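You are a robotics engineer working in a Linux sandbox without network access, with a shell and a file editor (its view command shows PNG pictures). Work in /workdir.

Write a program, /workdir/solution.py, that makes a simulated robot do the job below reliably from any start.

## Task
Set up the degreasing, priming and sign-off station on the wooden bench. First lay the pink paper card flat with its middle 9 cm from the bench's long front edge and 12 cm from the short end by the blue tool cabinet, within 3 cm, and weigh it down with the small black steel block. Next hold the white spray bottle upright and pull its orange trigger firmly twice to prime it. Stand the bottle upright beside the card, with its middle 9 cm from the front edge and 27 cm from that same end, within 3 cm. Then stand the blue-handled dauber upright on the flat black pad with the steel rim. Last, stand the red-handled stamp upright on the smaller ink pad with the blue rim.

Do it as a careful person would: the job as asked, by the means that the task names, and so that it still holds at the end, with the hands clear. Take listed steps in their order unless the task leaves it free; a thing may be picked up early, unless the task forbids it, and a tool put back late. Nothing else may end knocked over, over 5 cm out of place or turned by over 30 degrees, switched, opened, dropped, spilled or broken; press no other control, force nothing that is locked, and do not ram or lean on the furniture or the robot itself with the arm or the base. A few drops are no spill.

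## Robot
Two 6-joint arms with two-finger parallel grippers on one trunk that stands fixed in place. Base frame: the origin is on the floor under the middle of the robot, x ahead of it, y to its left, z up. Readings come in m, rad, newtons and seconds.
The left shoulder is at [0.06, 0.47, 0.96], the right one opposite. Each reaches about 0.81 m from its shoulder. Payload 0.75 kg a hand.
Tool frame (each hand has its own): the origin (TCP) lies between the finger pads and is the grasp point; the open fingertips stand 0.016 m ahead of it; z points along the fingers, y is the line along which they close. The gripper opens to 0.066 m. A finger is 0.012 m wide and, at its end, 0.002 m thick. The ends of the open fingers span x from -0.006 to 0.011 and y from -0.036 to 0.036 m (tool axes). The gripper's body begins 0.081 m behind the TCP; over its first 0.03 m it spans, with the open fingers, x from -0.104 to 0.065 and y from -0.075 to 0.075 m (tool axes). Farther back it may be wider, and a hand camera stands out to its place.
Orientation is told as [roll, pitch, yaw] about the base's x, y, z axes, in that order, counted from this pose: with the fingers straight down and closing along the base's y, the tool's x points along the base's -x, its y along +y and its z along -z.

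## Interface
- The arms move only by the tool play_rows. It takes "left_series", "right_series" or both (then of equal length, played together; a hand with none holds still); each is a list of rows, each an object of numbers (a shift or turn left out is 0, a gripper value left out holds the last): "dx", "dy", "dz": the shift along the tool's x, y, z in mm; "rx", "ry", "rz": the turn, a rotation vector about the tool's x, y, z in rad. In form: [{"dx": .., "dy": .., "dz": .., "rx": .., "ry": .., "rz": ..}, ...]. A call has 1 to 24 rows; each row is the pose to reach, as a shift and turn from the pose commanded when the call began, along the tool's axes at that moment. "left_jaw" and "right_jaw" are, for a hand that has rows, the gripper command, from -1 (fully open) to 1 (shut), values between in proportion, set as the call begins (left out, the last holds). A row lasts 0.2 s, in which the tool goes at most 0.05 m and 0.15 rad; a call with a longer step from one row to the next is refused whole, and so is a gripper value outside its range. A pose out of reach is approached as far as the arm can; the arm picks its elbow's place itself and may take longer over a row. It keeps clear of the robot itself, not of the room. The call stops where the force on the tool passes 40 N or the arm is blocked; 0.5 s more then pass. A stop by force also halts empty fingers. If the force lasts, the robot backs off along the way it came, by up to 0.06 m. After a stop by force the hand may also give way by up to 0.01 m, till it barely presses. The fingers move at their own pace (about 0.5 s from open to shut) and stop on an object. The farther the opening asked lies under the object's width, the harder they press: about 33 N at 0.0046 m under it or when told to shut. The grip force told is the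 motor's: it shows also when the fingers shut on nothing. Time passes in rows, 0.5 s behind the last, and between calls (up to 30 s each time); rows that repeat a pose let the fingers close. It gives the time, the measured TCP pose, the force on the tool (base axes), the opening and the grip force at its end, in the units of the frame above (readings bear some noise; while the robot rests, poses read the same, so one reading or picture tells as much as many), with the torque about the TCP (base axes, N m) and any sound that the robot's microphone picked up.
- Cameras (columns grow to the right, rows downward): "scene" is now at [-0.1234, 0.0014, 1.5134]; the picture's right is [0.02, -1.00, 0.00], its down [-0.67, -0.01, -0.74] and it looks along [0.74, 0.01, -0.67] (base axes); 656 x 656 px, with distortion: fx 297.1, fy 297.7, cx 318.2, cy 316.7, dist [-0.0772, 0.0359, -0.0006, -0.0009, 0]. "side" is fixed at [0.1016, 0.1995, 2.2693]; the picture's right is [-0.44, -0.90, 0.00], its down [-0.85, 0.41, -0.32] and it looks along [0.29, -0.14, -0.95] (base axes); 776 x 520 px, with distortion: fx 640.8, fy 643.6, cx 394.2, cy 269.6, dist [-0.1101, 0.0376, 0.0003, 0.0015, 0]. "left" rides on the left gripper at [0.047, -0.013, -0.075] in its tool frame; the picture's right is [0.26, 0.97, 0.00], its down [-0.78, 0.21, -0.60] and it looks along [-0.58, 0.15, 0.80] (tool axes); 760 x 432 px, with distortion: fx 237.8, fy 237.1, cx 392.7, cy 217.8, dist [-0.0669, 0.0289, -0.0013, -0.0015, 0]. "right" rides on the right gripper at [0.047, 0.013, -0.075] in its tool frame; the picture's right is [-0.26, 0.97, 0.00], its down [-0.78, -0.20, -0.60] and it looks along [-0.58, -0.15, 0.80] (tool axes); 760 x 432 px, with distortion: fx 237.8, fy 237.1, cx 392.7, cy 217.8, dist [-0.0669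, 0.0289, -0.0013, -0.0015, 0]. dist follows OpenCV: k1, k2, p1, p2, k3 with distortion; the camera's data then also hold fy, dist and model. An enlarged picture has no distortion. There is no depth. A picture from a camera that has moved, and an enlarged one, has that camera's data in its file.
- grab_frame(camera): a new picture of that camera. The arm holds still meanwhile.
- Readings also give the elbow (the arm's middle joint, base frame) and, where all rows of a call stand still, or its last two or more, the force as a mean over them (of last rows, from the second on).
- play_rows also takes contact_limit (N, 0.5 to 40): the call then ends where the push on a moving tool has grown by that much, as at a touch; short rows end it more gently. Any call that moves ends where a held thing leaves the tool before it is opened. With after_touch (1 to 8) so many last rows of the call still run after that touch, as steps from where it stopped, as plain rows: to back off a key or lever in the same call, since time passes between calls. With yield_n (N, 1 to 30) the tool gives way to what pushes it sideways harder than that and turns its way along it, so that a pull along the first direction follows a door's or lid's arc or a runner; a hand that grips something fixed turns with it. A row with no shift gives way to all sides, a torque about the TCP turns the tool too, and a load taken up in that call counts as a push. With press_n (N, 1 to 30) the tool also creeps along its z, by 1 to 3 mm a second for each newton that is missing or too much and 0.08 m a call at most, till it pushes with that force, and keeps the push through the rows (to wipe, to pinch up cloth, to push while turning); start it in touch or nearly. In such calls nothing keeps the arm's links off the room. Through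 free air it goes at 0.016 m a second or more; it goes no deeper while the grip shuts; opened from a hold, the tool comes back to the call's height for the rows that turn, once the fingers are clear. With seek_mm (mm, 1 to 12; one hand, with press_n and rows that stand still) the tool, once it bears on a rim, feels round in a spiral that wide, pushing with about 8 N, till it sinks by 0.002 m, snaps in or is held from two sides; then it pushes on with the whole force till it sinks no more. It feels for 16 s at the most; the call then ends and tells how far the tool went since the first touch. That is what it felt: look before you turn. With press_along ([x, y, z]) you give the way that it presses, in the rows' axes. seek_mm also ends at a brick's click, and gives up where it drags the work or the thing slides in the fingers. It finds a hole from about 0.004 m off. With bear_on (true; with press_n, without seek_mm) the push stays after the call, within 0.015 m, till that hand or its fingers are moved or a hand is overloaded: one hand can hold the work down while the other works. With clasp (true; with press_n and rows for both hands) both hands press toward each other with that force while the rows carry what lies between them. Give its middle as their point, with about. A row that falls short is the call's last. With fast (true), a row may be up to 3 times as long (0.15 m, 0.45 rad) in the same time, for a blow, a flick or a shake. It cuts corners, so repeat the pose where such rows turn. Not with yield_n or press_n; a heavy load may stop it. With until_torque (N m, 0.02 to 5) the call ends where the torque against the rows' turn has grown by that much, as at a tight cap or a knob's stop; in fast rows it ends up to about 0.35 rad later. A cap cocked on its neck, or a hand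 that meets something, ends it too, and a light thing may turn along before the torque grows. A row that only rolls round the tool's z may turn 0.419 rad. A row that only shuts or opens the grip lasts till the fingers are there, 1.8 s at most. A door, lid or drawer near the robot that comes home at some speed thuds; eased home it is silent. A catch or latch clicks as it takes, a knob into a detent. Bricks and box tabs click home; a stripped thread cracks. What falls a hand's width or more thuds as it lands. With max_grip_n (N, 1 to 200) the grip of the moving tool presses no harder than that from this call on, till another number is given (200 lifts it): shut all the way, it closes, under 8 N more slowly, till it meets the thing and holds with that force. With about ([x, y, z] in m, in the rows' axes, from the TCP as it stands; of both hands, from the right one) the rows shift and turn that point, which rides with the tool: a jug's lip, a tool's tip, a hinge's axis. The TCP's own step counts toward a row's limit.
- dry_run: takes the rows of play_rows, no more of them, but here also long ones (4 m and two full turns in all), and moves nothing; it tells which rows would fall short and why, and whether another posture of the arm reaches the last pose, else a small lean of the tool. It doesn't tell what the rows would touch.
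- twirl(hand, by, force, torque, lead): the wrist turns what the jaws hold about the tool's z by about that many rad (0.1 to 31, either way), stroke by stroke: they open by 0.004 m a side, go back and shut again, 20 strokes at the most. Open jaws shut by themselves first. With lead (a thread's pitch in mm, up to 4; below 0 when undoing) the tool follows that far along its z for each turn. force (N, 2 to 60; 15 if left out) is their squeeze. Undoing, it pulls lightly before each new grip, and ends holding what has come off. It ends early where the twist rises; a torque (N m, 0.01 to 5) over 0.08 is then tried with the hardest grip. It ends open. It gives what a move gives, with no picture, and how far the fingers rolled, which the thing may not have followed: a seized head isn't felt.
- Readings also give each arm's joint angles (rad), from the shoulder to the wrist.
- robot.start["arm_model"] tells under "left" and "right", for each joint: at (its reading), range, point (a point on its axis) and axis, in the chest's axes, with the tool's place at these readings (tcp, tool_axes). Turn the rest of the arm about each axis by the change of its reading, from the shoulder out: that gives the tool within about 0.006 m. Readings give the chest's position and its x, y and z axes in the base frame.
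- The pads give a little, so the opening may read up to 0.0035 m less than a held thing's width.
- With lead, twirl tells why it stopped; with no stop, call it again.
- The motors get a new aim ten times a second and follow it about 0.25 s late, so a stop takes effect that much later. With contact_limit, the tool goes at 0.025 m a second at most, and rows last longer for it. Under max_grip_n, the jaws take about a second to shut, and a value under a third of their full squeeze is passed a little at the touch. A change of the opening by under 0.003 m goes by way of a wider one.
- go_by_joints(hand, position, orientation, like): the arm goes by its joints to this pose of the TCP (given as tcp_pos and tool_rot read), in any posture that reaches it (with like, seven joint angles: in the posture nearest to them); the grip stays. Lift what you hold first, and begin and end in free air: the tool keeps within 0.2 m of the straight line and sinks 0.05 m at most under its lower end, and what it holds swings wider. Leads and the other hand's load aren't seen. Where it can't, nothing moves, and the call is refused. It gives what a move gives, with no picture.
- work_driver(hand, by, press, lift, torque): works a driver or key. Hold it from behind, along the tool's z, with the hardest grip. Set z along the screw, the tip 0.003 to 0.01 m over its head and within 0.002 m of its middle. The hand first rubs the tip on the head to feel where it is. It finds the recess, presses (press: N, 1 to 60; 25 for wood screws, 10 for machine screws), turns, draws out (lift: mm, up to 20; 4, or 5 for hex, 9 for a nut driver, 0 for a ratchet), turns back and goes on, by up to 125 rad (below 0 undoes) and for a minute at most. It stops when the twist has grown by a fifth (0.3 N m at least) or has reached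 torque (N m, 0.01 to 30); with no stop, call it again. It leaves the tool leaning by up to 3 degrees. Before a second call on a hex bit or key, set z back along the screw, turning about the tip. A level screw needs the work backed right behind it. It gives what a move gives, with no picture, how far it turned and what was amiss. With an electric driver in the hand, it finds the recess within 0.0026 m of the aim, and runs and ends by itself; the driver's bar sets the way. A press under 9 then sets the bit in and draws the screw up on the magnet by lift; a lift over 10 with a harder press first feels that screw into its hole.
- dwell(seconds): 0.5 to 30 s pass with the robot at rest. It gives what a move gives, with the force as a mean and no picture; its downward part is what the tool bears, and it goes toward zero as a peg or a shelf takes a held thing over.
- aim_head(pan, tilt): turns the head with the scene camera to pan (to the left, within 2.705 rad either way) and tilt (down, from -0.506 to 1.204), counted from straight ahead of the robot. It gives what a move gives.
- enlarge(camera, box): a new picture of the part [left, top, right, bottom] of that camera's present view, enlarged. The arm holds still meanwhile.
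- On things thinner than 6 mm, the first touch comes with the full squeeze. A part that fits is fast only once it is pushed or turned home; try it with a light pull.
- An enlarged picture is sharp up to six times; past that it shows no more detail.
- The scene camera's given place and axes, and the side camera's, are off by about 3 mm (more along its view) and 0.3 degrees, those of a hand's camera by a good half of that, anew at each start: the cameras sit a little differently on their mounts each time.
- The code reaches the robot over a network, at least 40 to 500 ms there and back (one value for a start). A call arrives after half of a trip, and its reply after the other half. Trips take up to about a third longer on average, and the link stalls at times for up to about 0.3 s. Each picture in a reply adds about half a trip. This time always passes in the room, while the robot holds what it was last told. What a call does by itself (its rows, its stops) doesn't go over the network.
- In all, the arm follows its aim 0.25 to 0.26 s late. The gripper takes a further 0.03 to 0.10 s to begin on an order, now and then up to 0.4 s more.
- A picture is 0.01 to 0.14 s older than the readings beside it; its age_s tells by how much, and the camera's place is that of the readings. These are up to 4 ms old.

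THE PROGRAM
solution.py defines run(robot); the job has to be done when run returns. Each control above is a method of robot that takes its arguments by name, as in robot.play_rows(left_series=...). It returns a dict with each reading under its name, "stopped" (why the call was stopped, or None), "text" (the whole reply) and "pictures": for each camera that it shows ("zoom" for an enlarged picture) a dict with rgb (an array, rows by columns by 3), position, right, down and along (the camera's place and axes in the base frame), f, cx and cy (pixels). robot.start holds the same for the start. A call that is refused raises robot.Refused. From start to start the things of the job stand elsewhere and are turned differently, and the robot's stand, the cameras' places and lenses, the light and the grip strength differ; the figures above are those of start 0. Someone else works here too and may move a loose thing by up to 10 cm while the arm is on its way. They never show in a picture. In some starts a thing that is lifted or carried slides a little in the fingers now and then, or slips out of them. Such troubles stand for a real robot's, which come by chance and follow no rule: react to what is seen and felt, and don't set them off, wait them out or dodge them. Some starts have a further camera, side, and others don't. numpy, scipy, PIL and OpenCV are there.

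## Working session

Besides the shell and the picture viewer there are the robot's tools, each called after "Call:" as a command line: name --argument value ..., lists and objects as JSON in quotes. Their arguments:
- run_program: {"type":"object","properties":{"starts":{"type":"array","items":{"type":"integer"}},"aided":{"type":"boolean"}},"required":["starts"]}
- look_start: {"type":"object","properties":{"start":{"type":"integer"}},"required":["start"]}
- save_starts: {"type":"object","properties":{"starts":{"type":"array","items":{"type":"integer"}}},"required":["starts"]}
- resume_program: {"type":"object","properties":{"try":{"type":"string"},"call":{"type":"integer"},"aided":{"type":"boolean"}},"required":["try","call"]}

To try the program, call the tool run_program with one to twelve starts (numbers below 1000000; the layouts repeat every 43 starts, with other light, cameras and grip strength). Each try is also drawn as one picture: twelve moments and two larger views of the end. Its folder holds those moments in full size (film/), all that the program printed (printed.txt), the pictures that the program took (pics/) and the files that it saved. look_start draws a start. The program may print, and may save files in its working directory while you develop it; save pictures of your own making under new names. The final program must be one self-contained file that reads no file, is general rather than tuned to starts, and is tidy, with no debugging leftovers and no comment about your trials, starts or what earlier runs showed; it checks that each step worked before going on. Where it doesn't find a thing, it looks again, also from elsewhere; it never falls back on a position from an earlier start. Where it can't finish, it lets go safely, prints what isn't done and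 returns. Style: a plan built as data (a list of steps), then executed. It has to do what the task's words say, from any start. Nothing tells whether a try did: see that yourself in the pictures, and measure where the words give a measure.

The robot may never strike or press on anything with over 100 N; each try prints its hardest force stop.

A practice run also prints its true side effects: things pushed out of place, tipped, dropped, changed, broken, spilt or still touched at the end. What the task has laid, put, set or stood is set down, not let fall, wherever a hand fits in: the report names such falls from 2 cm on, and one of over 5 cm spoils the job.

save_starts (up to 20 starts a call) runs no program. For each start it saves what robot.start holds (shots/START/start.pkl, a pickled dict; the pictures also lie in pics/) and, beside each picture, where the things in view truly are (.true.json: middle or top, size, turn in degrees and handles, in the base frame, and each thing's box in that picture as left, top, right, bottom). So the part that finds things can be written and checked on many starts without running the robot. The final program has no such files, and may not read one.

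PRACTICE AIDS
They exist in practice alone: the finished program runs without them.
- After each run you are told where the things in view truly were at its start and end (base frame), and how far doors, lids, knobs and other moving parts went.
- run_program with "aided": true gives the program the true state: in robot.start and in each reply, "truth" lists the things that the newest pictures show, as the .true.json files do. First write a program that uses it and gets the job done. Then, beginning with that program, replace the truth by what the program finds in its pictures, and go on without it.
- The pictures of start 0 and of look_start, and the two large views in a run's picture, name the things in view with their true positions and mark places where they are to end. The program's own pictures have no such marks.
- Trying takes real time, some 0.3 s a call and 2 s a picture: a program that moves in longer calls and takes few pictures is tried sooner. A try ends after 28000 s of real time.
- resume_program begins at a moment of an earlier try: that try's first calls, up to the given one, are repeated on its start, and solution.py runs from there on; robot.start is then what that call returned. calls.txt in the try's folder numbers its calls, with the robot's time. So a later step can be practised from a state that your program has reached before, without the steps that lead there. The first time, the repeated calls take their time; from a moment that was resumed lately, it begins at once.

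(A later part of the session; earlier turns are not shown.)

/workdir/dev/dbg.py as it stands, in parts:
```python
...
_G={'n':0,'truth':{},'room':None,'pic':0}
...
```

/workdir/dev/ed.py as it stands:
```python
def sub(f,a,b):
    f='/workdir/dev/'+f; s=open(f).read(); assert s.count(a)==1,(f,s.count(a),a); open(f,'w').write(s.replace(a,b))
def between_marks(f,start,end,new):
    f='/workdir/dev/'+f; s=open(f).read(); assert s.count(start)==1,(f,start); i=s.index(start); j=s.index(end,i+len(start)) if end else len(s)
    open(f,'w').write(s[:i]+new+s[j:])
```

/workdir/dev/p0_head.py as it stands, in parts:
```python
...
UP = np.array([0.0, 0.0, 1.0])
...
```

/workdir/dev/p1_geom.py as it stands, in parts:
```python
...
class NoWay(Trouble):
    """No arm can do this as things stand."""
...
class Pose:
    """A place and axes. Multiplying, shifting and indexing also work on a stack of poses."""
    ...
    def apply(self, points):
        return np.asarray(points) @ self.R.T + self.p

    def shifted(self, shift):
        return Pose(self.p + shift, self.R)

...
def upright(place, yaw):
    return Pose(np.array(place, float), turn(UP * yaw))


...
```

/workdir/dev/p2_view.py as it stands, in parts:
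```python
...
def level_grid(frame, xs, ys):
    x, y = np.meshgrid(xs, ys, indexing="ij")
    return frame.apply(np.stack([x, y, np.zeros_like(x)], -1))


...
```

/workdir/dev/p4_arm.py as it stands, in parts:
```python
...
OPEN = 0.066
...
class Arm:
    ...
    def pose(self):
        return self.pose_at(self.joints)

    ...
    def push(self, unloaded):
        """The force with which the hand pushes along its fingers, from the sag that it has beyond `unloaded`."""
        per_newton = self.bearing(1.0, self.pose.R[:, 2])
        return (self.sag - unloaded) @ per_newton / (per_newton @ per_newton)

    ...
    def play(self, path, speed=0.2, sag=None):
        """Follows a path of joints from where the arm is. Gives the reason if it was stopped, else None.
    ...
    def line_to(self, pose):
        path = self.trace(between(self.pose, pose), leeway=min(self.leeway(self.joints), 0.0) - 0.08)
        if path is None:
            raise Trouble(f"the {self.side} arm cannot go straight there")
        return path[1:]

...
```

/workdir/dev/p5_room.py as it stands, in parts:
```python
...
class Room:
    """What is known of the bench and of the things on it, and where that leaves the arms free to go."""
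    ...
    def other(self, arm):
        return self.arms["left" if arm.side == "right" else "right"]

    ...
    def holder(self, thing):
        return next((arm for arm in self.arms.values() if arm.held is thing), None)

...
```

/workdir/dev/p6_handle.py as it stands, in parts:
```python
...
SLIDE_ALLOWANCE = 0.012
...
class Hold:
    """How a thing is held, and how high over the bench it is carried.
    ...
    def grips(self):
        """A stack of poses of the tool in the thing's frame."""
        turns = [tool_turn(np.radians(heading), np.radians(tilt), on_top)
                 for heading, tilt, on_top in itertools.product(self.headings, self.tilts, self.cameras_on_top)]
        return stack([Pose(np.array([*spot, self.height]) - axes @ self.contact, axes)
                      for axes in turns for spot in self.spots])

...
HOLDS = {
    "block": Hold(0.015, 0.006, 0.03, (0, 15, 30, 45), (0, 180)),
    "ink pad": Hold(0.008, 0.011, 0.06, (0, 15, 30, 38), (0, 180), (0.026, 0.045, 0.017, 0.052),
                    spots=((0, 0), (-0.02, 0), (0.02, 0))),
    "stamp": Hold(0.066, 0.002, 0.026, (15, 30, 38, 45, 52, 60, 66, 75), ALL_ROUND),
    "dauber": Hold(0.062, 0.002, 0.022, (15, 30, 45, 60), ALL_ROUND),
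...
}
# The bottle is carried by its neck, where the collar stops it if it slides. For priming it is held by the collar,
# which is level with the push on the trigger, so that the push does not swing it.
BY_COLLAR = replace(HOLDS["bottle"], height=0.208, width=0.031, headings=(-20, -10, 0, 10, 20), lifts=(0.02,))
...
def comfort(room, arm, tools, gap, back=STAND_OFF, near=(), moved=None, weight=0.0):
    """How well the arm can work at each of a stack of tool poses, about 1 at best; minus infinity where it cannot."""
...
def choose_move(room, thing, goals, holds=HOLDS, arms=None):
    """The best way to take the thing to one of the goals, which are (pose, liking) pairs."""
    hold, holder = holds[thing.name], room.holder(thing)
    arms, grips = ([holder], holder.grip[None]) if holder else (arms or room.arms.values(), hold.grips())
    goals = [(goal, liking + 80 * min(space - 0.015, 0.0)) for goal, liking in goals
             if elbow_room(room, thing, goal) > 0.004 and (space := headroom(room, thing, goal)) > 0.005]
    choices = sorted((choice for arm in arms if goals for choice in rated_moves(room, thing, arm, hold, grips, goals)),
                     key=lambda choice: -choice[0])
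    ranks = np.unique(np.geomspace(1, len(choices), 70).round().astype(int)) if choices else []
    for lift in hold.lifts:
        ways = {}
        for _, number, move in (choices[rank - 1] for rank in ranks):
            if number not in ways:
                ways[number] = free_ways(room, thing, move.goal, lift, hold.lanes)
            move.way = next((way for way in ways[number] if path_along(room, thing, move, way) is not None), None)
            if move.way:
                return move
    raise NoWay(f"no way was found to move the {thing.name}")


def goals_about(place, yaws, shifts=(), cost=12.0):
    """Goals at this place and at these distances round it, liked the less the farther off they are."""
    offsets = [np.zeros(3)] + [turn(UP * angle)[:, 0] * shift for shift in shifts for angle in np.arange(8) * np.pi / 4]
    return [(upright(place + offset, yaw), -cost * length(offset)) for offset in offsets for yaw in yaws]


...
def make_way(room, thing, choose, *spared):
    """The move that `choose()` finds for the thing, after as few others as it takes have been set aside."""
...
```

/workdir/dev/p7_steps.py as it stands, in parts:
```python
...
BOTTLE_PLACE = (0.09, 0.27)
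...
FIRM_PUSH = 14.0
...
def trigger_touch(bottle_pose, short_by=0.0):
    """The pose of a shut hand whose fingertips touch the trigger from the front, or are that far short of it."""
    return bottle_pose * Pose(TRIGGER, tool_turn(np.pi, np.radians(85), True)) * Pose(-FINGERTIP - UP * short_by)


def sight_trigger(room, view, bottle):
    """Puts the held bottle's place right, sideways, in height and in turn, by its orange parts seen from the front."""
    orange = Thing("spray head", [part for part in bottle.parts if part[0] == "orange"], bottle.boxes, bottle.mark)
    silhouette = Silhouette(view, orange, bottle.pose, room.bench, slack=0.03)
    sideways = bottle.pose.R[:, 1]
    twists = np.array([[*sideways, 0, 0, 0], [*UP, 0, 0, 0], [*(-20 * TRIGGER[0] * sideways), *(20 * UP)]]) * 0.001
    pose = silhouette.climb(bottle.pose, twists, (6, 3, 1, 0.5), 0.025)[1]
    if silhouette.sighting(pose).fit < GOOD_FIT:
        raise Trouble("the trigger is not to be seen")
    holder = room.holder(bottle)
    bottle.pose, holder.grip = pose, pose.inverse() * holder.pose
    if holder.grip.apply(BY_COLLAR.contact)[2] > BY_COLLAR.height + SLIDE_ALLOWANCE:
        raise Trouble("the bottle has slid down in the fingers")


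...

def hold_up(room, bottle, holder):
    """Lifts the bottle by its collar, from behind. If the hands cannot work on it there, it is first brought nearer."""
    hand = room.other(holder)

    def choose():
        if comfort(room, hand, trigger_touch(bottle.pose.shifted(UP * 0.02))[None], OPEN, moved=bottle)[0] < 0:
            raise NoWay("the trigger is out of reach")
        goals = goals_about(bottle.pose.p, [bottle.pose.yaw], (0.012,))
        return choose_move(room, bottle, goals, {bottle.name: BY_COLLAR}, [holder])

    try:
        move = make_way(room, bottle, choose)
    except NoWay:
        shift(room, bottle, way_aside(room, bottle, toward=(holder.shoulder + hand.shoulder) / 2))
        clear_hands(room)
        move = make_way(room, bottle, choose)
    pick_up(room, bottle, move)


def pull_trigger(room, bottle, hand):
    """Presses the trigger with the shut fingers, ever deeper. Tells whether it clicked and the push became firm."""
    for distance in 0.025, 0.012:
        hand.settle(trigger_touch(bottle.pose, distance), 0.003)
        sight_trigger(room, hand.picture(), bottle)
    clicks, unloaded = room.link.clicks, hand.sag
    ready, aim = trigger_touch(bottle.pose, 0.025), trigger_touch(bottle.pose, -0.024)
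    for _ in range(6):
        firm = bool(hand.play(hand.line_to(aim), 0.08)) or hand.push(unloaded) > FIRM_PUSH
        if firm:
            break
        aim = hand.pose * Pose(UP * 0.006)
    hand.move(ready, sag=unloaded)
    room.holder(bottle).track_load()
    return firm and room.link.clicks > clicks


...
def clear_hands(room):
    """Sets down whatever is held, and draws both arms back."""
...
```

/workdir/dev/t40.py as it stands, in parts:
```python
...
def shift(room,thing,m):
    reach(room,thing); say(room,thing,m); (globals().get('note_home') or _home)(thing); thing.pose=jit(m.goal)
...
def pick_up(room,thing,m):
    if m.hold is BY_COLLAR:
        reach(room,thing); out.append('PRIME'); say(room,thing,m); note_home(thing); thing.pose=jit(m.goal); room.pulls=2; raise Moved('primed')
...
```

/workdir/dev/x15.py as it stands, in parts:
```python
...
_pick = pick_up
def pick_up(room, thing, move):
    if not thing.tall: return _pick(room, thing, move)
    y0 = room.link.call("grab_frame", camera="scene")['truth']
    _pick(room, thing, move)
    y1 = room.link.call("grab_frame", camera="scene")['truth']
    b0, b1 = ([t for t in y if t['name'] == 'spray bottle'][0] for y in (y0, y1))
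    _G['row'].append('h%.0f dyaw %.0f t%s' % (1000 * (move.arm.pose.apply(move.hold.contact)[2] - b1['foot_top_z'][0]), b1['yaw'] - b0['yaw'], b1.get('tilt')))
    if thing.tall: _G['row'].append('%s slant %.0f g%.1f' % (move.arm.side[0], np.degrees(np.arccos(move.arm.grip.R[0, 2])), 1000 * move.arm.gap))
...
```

```bash
cd /workdir; python3 - <<'EOF'
exec(open('dev/ed.py').read())
between_marks('p7_steps.py', 'def hold_up(', 'def pull_trigger(', '''def hold_up(room, bottle, holder):
    """Lifts the bottle by its collar, from behind. If the hands cannot work on it there, it is first brought nearer."""
    def ease_of_pressing(pose):
        pressed = trigger_touch(pose.shifted(UP * 0.02), -0.03)
        return comfort(room, room.other(holder), pressed[None], OPEN, moved=bottle, weight=FIRM_PUSH)[0]

    def ease_of_holding(pose):
        return comfort(room, holder, pose * BY_COLLAR.grips(), OPEN, moved=bottle, weight=BY_COLLAR.weight).max()

    def choose_lift():
        if ease_of_pressing(bottle.pose) < 0:
            raise NoWay("the trigger is out of reach")
        goals = goals_about(bottle.pose.p, [bottle.pose.yaw], (0.012,))
        return choose_move(room, bottle, goals, {bottle.name: BY_COLLAR}, [holder])

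    def choose_nearer():
        spots = level_grid(room.bench, (0.06, 0.09, 0.12), BOTTLE_PLACE[1] + np.arange(0.05, 0.25, 0.025))
        poses = [upright(spot, bottle.pose.yaw + angle) for spot in spots.reshape(-1, 3) for angle in (-0.25, 0, 0.25)]
        goals = [(pose, min(ease_of_pressing(pose), ease_of_holding(pose))) for pose in poses]
        return choose_move(room, bottle, [(pose, 2 * ease) for pose, ease in goals if ease > 0.2])

    try:
        move = make_way(room, bottle, choose_lift)
    except NoWay:
        shift(room, bottle, make_way(room, bottle, choose_nearer))
        clear_hands(room)
        move = make_way(room, bottle, choose_lift)
    pick_up(room, bottle, move)


''')
between_marks('p7_steps.py', '    for _ in range(6):\n        firm', '    hand.move(ready', '''    for _ in range(8):
        stopped, missing = hand.play(hand.line_to(aim), 0.08), FIRM_PUSH - hand.push(unloaded)
        if stopped or missing < 0:
            break
        aim = hand.pose * Pose(UP * min(0.003 + 0.001 * missing, 0.008))
''')
sub('p7_steps.py', "    return firm and room.link.clicks > clicks", "    return room.link.clicks > clicks and (stopped or missing < 0)")
sub('p7_steps.py', '''    if holder.grip.apply(BY_COLLAR.contact)[2] > BY_COLLAR.height + SLIDE_ALLOWANCE:
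''', '''    grip_height = holder.grip.apply(BY_COLLAR.contact)[2]
    if grip_height > BY_COLLAR.height + SLIDE_ALLOWANCE or holder.gap < holder.held_gap - 0.0045:
''')
sub('p6_handle.py', '"stamp": Hold(0.066, 0.002, 0.026,', '"stamp": Hold(0.061, -0.008, 0.024,')
EOF
grep -n "def level_grid" -A6 dev/p[0-9]*.py; bash dev/build.sh; (python3 dev/t40.py 50:51 99 $(seq 0 21) > /tmp/a.txt & python3 dev/t40.py 50:51 99 $(seq 22 42) > /tmp/b.txt; wait); cat /tmp/a.txt /tmp/b.txt | cut -c1-330
```

```text
dev/p2_view.py:101:def level_grid(frame, xs, ys):
dev/p2_view.py-102-    x, y = np.meshgrid(xs, ys, indexing="ij")
dev/p2_view.py-103-    return frame.apply(np.stack([x, y, np.zeros_like(x)], -1))
dev/p2_view.py-104-
dev/p2_view.py-105-
dev/p2_view.py-106-def fit_line(along, across):
dev/p2_view.py-107-    """Slope and offset of the line that most of the points lie on."""
ok  0 50 99 4s DRAG | card r h32 t30b (90,120) | bloc r h0 t0b (93,118) | PRIME | bott l h-109 t90T (37,407) | bott l h-92 t90T (90,270) | daub l h-64 t30T (133,482) | stam r h54 t45T (215,103)   
ok  1 50 99 5s DRAG | card r h40 t30b (84,126) | bloc r h97 t30T (81,125) | PRIME | bott l h-111 t90T (39,429) | bott l h-77 t90T (80,280) | daub l h14 t15T (45,564) | stam r h-9 t45T (253,104)   
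BAD 2 50 99 17s DRAG | card r h-28 t30b (90,120) | bloc r h0 t30T (89,119) | bott l h-91 t80T (60,320) | PRIME | bott l h-109 t90T (59,320) | bott l h-88 t90T (90,270) | daub l h84 t15T (100,558) ['stamp'] {'no spot was found to set the stamp aside': 4} 
ok  3 50 99 9s stam r h-49 t38T (140,40) | DRAG | card r h1 t30b (90,120) | bloc r h0 t0b (89,122) | PRIME | bott l h-102 t90T (37,342) | bott l h-96 t90T (90,270) | daub l h65 t45T (34,569) | stam r h-8 t45T (259,115)   
ok  4 50 99 10s ink  r h106 t38T (200,180) | DRAG | card r h18 t30b (73,120) | bloc r h0 t0b (54,122) | ink  r h80 t38T (158,115) | bott l h-72 t90T (60,345) | PRIME | bott l h-85 t90T (55,342) | bott l h-89 t90T (80,280) | daub l h34 t60T (129,576) | stam r h38 t52T (155,114)   overlap 11
ok  5 50 99 9s ink  r h71 t30T (220,200) | DRAG | card r h9 t30b (73,120) | bloc r h0 t0b (59,117) | ink  r h42 t30T (161,117) | PRIME | bott l h-100 t90T (39,469) | bott r h83 t90T (90,270) | daub l h56 t45T (112,612) | stam r h35 t60T (163,117)   overlap 5
ok  6 50 99 8s ink  r h36 t30b (240,180) | DRAG | card r h19 t30b (90,103) | bloc r h0 t0b (101,91) | ink  r h11 t30T (98,177) | bott l h-90 t90T (60,345) | PRIME | bott l h-104 t90T (62,343) | bott l h-75 t90T (90,270) | daub l h84 t45T (91,590) | stam r h50 t45T (97,175)   overlap 8
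ok  7 50 99 5s DRAG | card r h2 t30b (90,120) | bloc r h-6 t30T (90,120) | PRIME | bott l h-90 t90T (107,354) | bott l h-72 t90T (90,270) | daub l h7 t30T (111,515) | stam r h75 t60T (252,273)   
ok  8 50 99 9s stam r h-42 t38T (140,40) | DRAG | card r h41 t30b (90,120) | bloc r h-0 t15b (91,121) | PRIME | bott l h-68 t90T (42,368) | bott r h85 t90T (90,270) | daub l h-64 t45T (91,603) | stam r h77 t60T (255,216)   
ok  9 50 99 12s stam r h-61 t45T (200,180) | DRAG | card r h-19 t30b (84,126) | bloc r h0 t0b (84,128) | PRIME | bott l h-96 t90T (44,427) | bott r h89 t90T (90,270) | daub l h66 t45T (67,587) | stam r h57 t45T (177,43)   
ok  10 50 99 9s stam r h104 t38T (160,40) | DRAG | card r h22 t30b (90,120) | bloc r h-1 t15T (88,119) | PRIME | bott l h-97 t90T (77,348) | bott l h-87 t90T (90,270) | daub l h-25 t30T (51,536) | stam r h-19 t38T (234,112)   
ok  11 50 99 10s stam r h47 t38T (140,40) | DRAG | card r h-39 t30b (90,120) | bloc r h-2 t30T (88,121) | bott l h-85 t90T (60,320) | PRIME | bott l h-77 t90T (61,319) | bott l h-69 t90T (80,280) | daub l h1 t30T (78,570) | stam r h78 t60T (276,173)   
ok  12 50 99 8s ink  r h-1 t15T (200,240) | DRAG | card r h-10 t30b (73,120) | bloc r h-73 t30T (73,119) | ink  r h-2 t15T (185,162) | PRIME | bott l h-87 t90T (63,361) | bott l h-88 t90T (80,280) | daub l h41 t45T (129,514) | stam r h39 t52T (183,161)   
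ok  13 50 99 15s stam r h-28 t45T (220,80) | DRAG | card r h27 t30b (90,120) | bloc r h62 t15T (90,119) | PRIME | bott l h-91 t90T (80,433) | bott r h79 t90T (90,270) | daub l h62 t30T (46,666) | stam r h44 t52T (280,258)   
ok  14 50 99 11s stam r h49 t38T (180,60) | DRAG | card r h39 t30b (90,120) | bloc r h-22 t30T (90,119) | PRIME | bott l h-99 t90T (53,341) | bott l h-90 t90T (90,270) | daub l h59 t45T (109,508) | stam r h-7 t52T (267,80)   
ok  15 50 99 12s stam r h-25 t45T (200,60) | DRAG | card r h19 t30b (90,120) | bloc r h0 t0b (90,118) | PRIME | bott l h-69 t90T (71,346) | bott r h83 t90T (90,270) | daub l h9 t30T (98,682) | stam r h61 t60T (261,237)   
ok  16 50 99 5s DRAG | card r h14 t30b (90,120) | bloc r h-8 t30T (91,121) | PRIME | bott l h-113 t90T (27,411) | bott l h-94 t90T (90,270) | daub l h-79 t15T (67,552) | stam r h58 t52T (200,208)   
ok  17 50 99 6s DRAG | card r h19 t30b (90,120) | bloc r h1 t30T (87,120) | bott l h-83 t90T (120,320) | PRIME | bott l h-90 t80T (119,322) | bott l h-89 t90T (90,270) | daub l h77 t30T (120,500) | stam r h36 t52T (232,243)   
ok  18 50 99 12s DRAG | card r h-19 t30b (90,120) | bloc r h-85 t30T (87,122) | PRIME | bott l h-78 t90T (101,389) | bott r h91 t90T (76,270) | daub l h-2 t30T (85,506) | stam r h-28 t38T (270,139)   
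ok  19 50 99 9s DRAG | card r h123 t30b (90,120) | bloc r h0 t0b (90,119) | PRIME | bott l h-91 t90T (93,343) | bott l h-89 t90T (90,270) | daub l h33 t30T (80,529) | stam r h6 t52T (277,161)   
ok  20 50 99 8s DRAG | card r h1 t30b (90,120) | bloc r h49 t15T (91,121) | PRIME | bott l h-97 t90T (35,291) | bott l h-89 t90T (90,270) | daub l h44 t45T (54,473) | stam r h32 t52T (236,261)   
ok  21 50 99 9s ink  r h3 t15b (180,60) | DRAG | card r h40 t30b (90,137) | bloc r h-9 t30T (90,150) | ink  r h33 t30b (78,66) | PRIME | bott l h-109 t90T (51,399) | bott l h-85 t90T (90,270) | daub l h57 t45T (132,667) | stam r h49 t45T (76,64)   
ok  22 50 99 14s stam r h71 t45T (200,220) | DRAG | card r h2 t30b (90,120) | bloc r h-5 t30T (88,122) | PRIME | bott l h-70 t90T (96,359) | bott r h85 t90T (100,280) | daub l h49 t45T (116,522) | stam r h73 t52T (256,105)   
ok  23 50 99 6s DRAG | card r h-20 t30b (78,132) | bloc r h-33 t30T (78,133) | PRIME | bott l h-110 t90T (81,345) | bott l h-88 t90T (90,270) | daub l h61 t30T (74,484) | stam r h67 t30T (248,230)   
ok  24 50 99 5s DRAG | card r h1 t30b (90,120) | bloc r h-3 t30T (94,122) | bott l h-85 t90T (60,345) | PRIME | bott l h-98 t90T (57,346) | bott l h-80 t90T (90,270) | daub l h74 t45T (98,527) | stam r h65 t52T (243,59)   
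ok  25 50 99 5s DRAG | card r h61 t30b (78,132) | bloc r h60 t30T (78,133) | PRIME | bott l h-78 t90T (80,361) | bott r h83 t90T (90,270) | daub l h34 t60T (40,472) | stam r h93 t52T (256,257)   
ok  26 50 99 13s stam r h49 t30T (120,40) | DRAG | card r h-49 t30b (90,120) | bloc r h3 t15T (89,123) | PRIME | bott l h-99 t90T (89,386) | bott l h-89 t90T (90,270) | daub l h43 t45T (80,529) | stam r h-19 t45T (260,109)   
ok  27 50 99 11s stam r h-16 t45T (220,60) | DRAG | card r h11 t30b (90,120) | bloc r h1 t15T (92,122) | PRIME | bott l h-110 t90T (36,361) | bott l h-89 t90T (90,270) | daub l h3 t45T (134,470) | stam r h52 t60T (230,206)   
ok  28 50 99 5s DRAG | card r h-3 t30b (90,137) | bloc r h0 t0b (85,139) | PRIME | bott l h-109 t80T (63,413) | bott l h-102 t90T (90,270) | daub l h45 t45T (93,515) | stam r h-29 t45T (268,203)   
ok  29 50 99 23s DRAG | card r h-49 t30b (90,120) | bloc r h72 t15T (88,120) | bott l h-73 t90T (60,320) | PRIME | bott l h-70 t90T (60,320) | bott l h-72 t90T (90,270) | daub l h26 t30T (42,537) | stam r h38 t52T (200,40) | stam r h60 t52T (213,171)   
ok  30 50 99 5s DRAG | card r h132 t30b (90,120) | bloc r h0 t0b (91,115) | PRIME | bott l h-108 t90T (42,321) | bott l h-90 t90T (90,270) | daub l h-74 t15T (46,502) | stam r h9 t45T (282,170)   
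ok  31 50 99 12s stam r h-21 t45T (200,60) | DRAG | card r h2 t30b (90,120) | bloc r h33 t15T (89,117) | PRIME | bott l h-92 t90T (22,368) | bott r h92 t90T (90,270) | daub l h39 t60T (111,527) | stam r h67 t52T (237,253)   
ok  32 50 99 10s stam r h-39 t45T (220,60) | DRAG | card r h17 t30b (90,120) | bloc r h-17 t15T (92,118) | PRIME | bott l h-106 t90T (70,402) | bott l h-85 t90T (90,270) | daub l h28 t15T (61,604) | stam r h51 t60T (256,180)   
ok  33 50 99 5s DRAG | card r h8 t30b (90,120) | bloc r h-35 t15T (92,123) | PRIME | bott l h-99 t90T (100,323) | bott l h-88 t90T (90,270) | daub l h9 t30T (123,567) | stam r h56 t60T (213,260)   
ok  34 50 99 4s DRAG | card r h-14 t30b (90,120) | bloc r h94 t15T (87,123) | PRIME | bott l h-99 t90T (29,318) | bott l h-96 t90T (90,270) | daub l h13 t30T (52,486) | stam r h-37 t38T (277,159)   
ok  35 50 99 13s stam r h-40 t38T (200,40) | DRAG | card r h16 t30b (90,120) | bloc r h2 t15T (91,120) | PRIME | bott l h-87 t90T (88,344) | bott l h-90 t90T (90,270) | daub l h87 t30T (114,494) | stam r h40 t52T (215,166)   
ok  36 50 99 6s DRAG | card r h-8 t30b (81,120) | bloc r h-75 t15T (79,125) | PRIME | bott l h-108 t80T (59,443) | bott l h-87 t90T (90,270) | daub l h-30 t30T (60,638) | stam r h50 t45T (258,123)   
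ok  37 50 99 6s DRAG | card r h-53 t30b (90,120) | bloc r h-10 t30T (91,119) | PRIME | bott l h-73 t90T (87,387) | bott r h74 t90T (90,270) | daub l h57 t45T (119,531) | stam r h64 t52T (284,204)   
ok  38 50 99 8s ink  r h15 t30T (240,200) | DRAG | card r h31 t30b (90,129) | bloc r h7 t30T (88,115) | ink  r h17 t30b (110,190) | PRIME | bott l h-91 t90T (75,379) | bott l h-71 t90T (90,284) | daub l h-81 t30T (80,517) | stam r h33 t38T (110,187)   overlap 19
ok  39 50 99 12s stam r h-32 t45T (200,60) | DRAG | card r h-0 t30b (90,120) | bloc r h0 t0b (91,120) | PRIME | bott l h-90 t90T (54,372) | bott l h-81 t90T (80,280) | daub l h-80 t45T (39,593) | stam r h-4 t45T (269,108)   
ok  40 50 99 13s stam r h-11 t45T (220,60) | DRAG | card r h-4 t30b (90,120) | bloc r h4 t15T (93,119) | PRIME | bott l h-96 t90T (47,343) | bott l h-96 t90T (90,270) | daub l h60 t45T (101,531) | stam r h-4 t45T (276,207)   
ok  41 50 99 11s ink  r h9 t15b (220,200) L45 | DRAG | card r h2 t30b (90,103) | bloc r h0 t0b (95,85) | ink  r h41 t15b (94,169) | PRIME | bott l h-97 t90T (104,324) | bott l h-89 t90T (90,270) | daub l h25 t15T (92,566) | stam r h50 t30T (95,168)   overlap 5
ok  42 50 99 6s DRAG | card r h129 t30b (90,120) | bloc r h0 t0b (90,121) | PRIME | bott l h-110 t90T (84,420) | bott l h-95 t90T (90,270) | daub l h29 t15T (128,613) | stam r h49 t45T (236,158)   
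```

```bash
cd /workdir; python3 - <<'EOF'
exec(open('dev/ed.py').read())
sub('p6_handle.py', '"stamp": Hold(0.061, -0.008, 0.024,', '"stamp": Hold(0.066, 0.002, 0.026,')
sub('p6_handle.py', '''# The bottle is carried by its neck''', '''# Taken wherever the hand fits in: deep between the fingers, a round knob has room to slide without slipping out.
DEEP_HOLDS = {"stamp": replace(HOLDS["stamp"], height=0.061, depth=-0.008, width=0.024)}
# The bottle is carried by its neck''')
sub('p6_handle.py', '''    hold, holder = holds[thing.name], room.holder(thing)
''', '''    hold, holder = holds[thing.name], room.holder(thing)
    if holds is HOLDS and thing.name in DEEP_HOLDS:
        with suppress(NoWay):
            return choose_move(room, thing, goals, DEEP_HOLDS, arms)
''')
s=open('dev/x15.py').read()
s=s.replace('''    if not thing.tall: return _pick(room, thing, move)
''','''    if not thing.tall:
        try: return _pick(room, thing, move)
        finally:
            if thing.name == 'stamp': _G['row'].append('STAMP d%.0f t%.0f g%.1f' % (1000 * move.hold.depth, np.degrees(np.arccos(-move.grip.R[2, 2])), 1000 * move.arm.gap))
''')
s+='''
_ms = Room.measure_slide
def _ms2(self, view, arm):
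    _ms(self, view, arm); t = _G['truth'].get(arm.held.name)
    d = t and 1000 * (arm.held.pose.p[2] - t['foot_top_z'][0])
    if arm.slid > 0.005 or (t and (abs(d) > 6 or t['tilt'] > 5)): _G['row'].append('%s slid %.0f true %s t%s g%.1f' % (arm.held.name, 1000 * arm.slid, d and round(d), t and t['tilt'], 1000 * arm.gap))
Room.measure_slide = _ms2
'''
open('dev/x15.py','w').write(s)
EOF
bash dev/build.sh; python3 dev/t40.py 50:51 99 2 29 | cut -c1-330; bash dev/build.sh dev/dbg.py dev/x15.py; python3 -c "import solution"
```

```text
ok  2 50 99 7s DRAG | card r h-28 t30b (90,120) | bloc r h0 t30T (89,119) | bott l h-91 t80T (60,320) | PRIME | bott l h-109 t90T (59,320) | bott l h-88 t90T (90,270) | daub l h84 t15T (100,558) | stam r h44 t66T (246,265)   
ok  29 50 99 10s DRAG | card r h-49 t30b (90,120) | bloc r h72 t15T (88,120) | bott l h-73 t90T (60,320) | PRIME | bott l h-70 t90T (60,320) | bott l h-72 t90T (90,270) | daub l h26 t30T (42,537) | stam r h48 t66T (213,171)   
```

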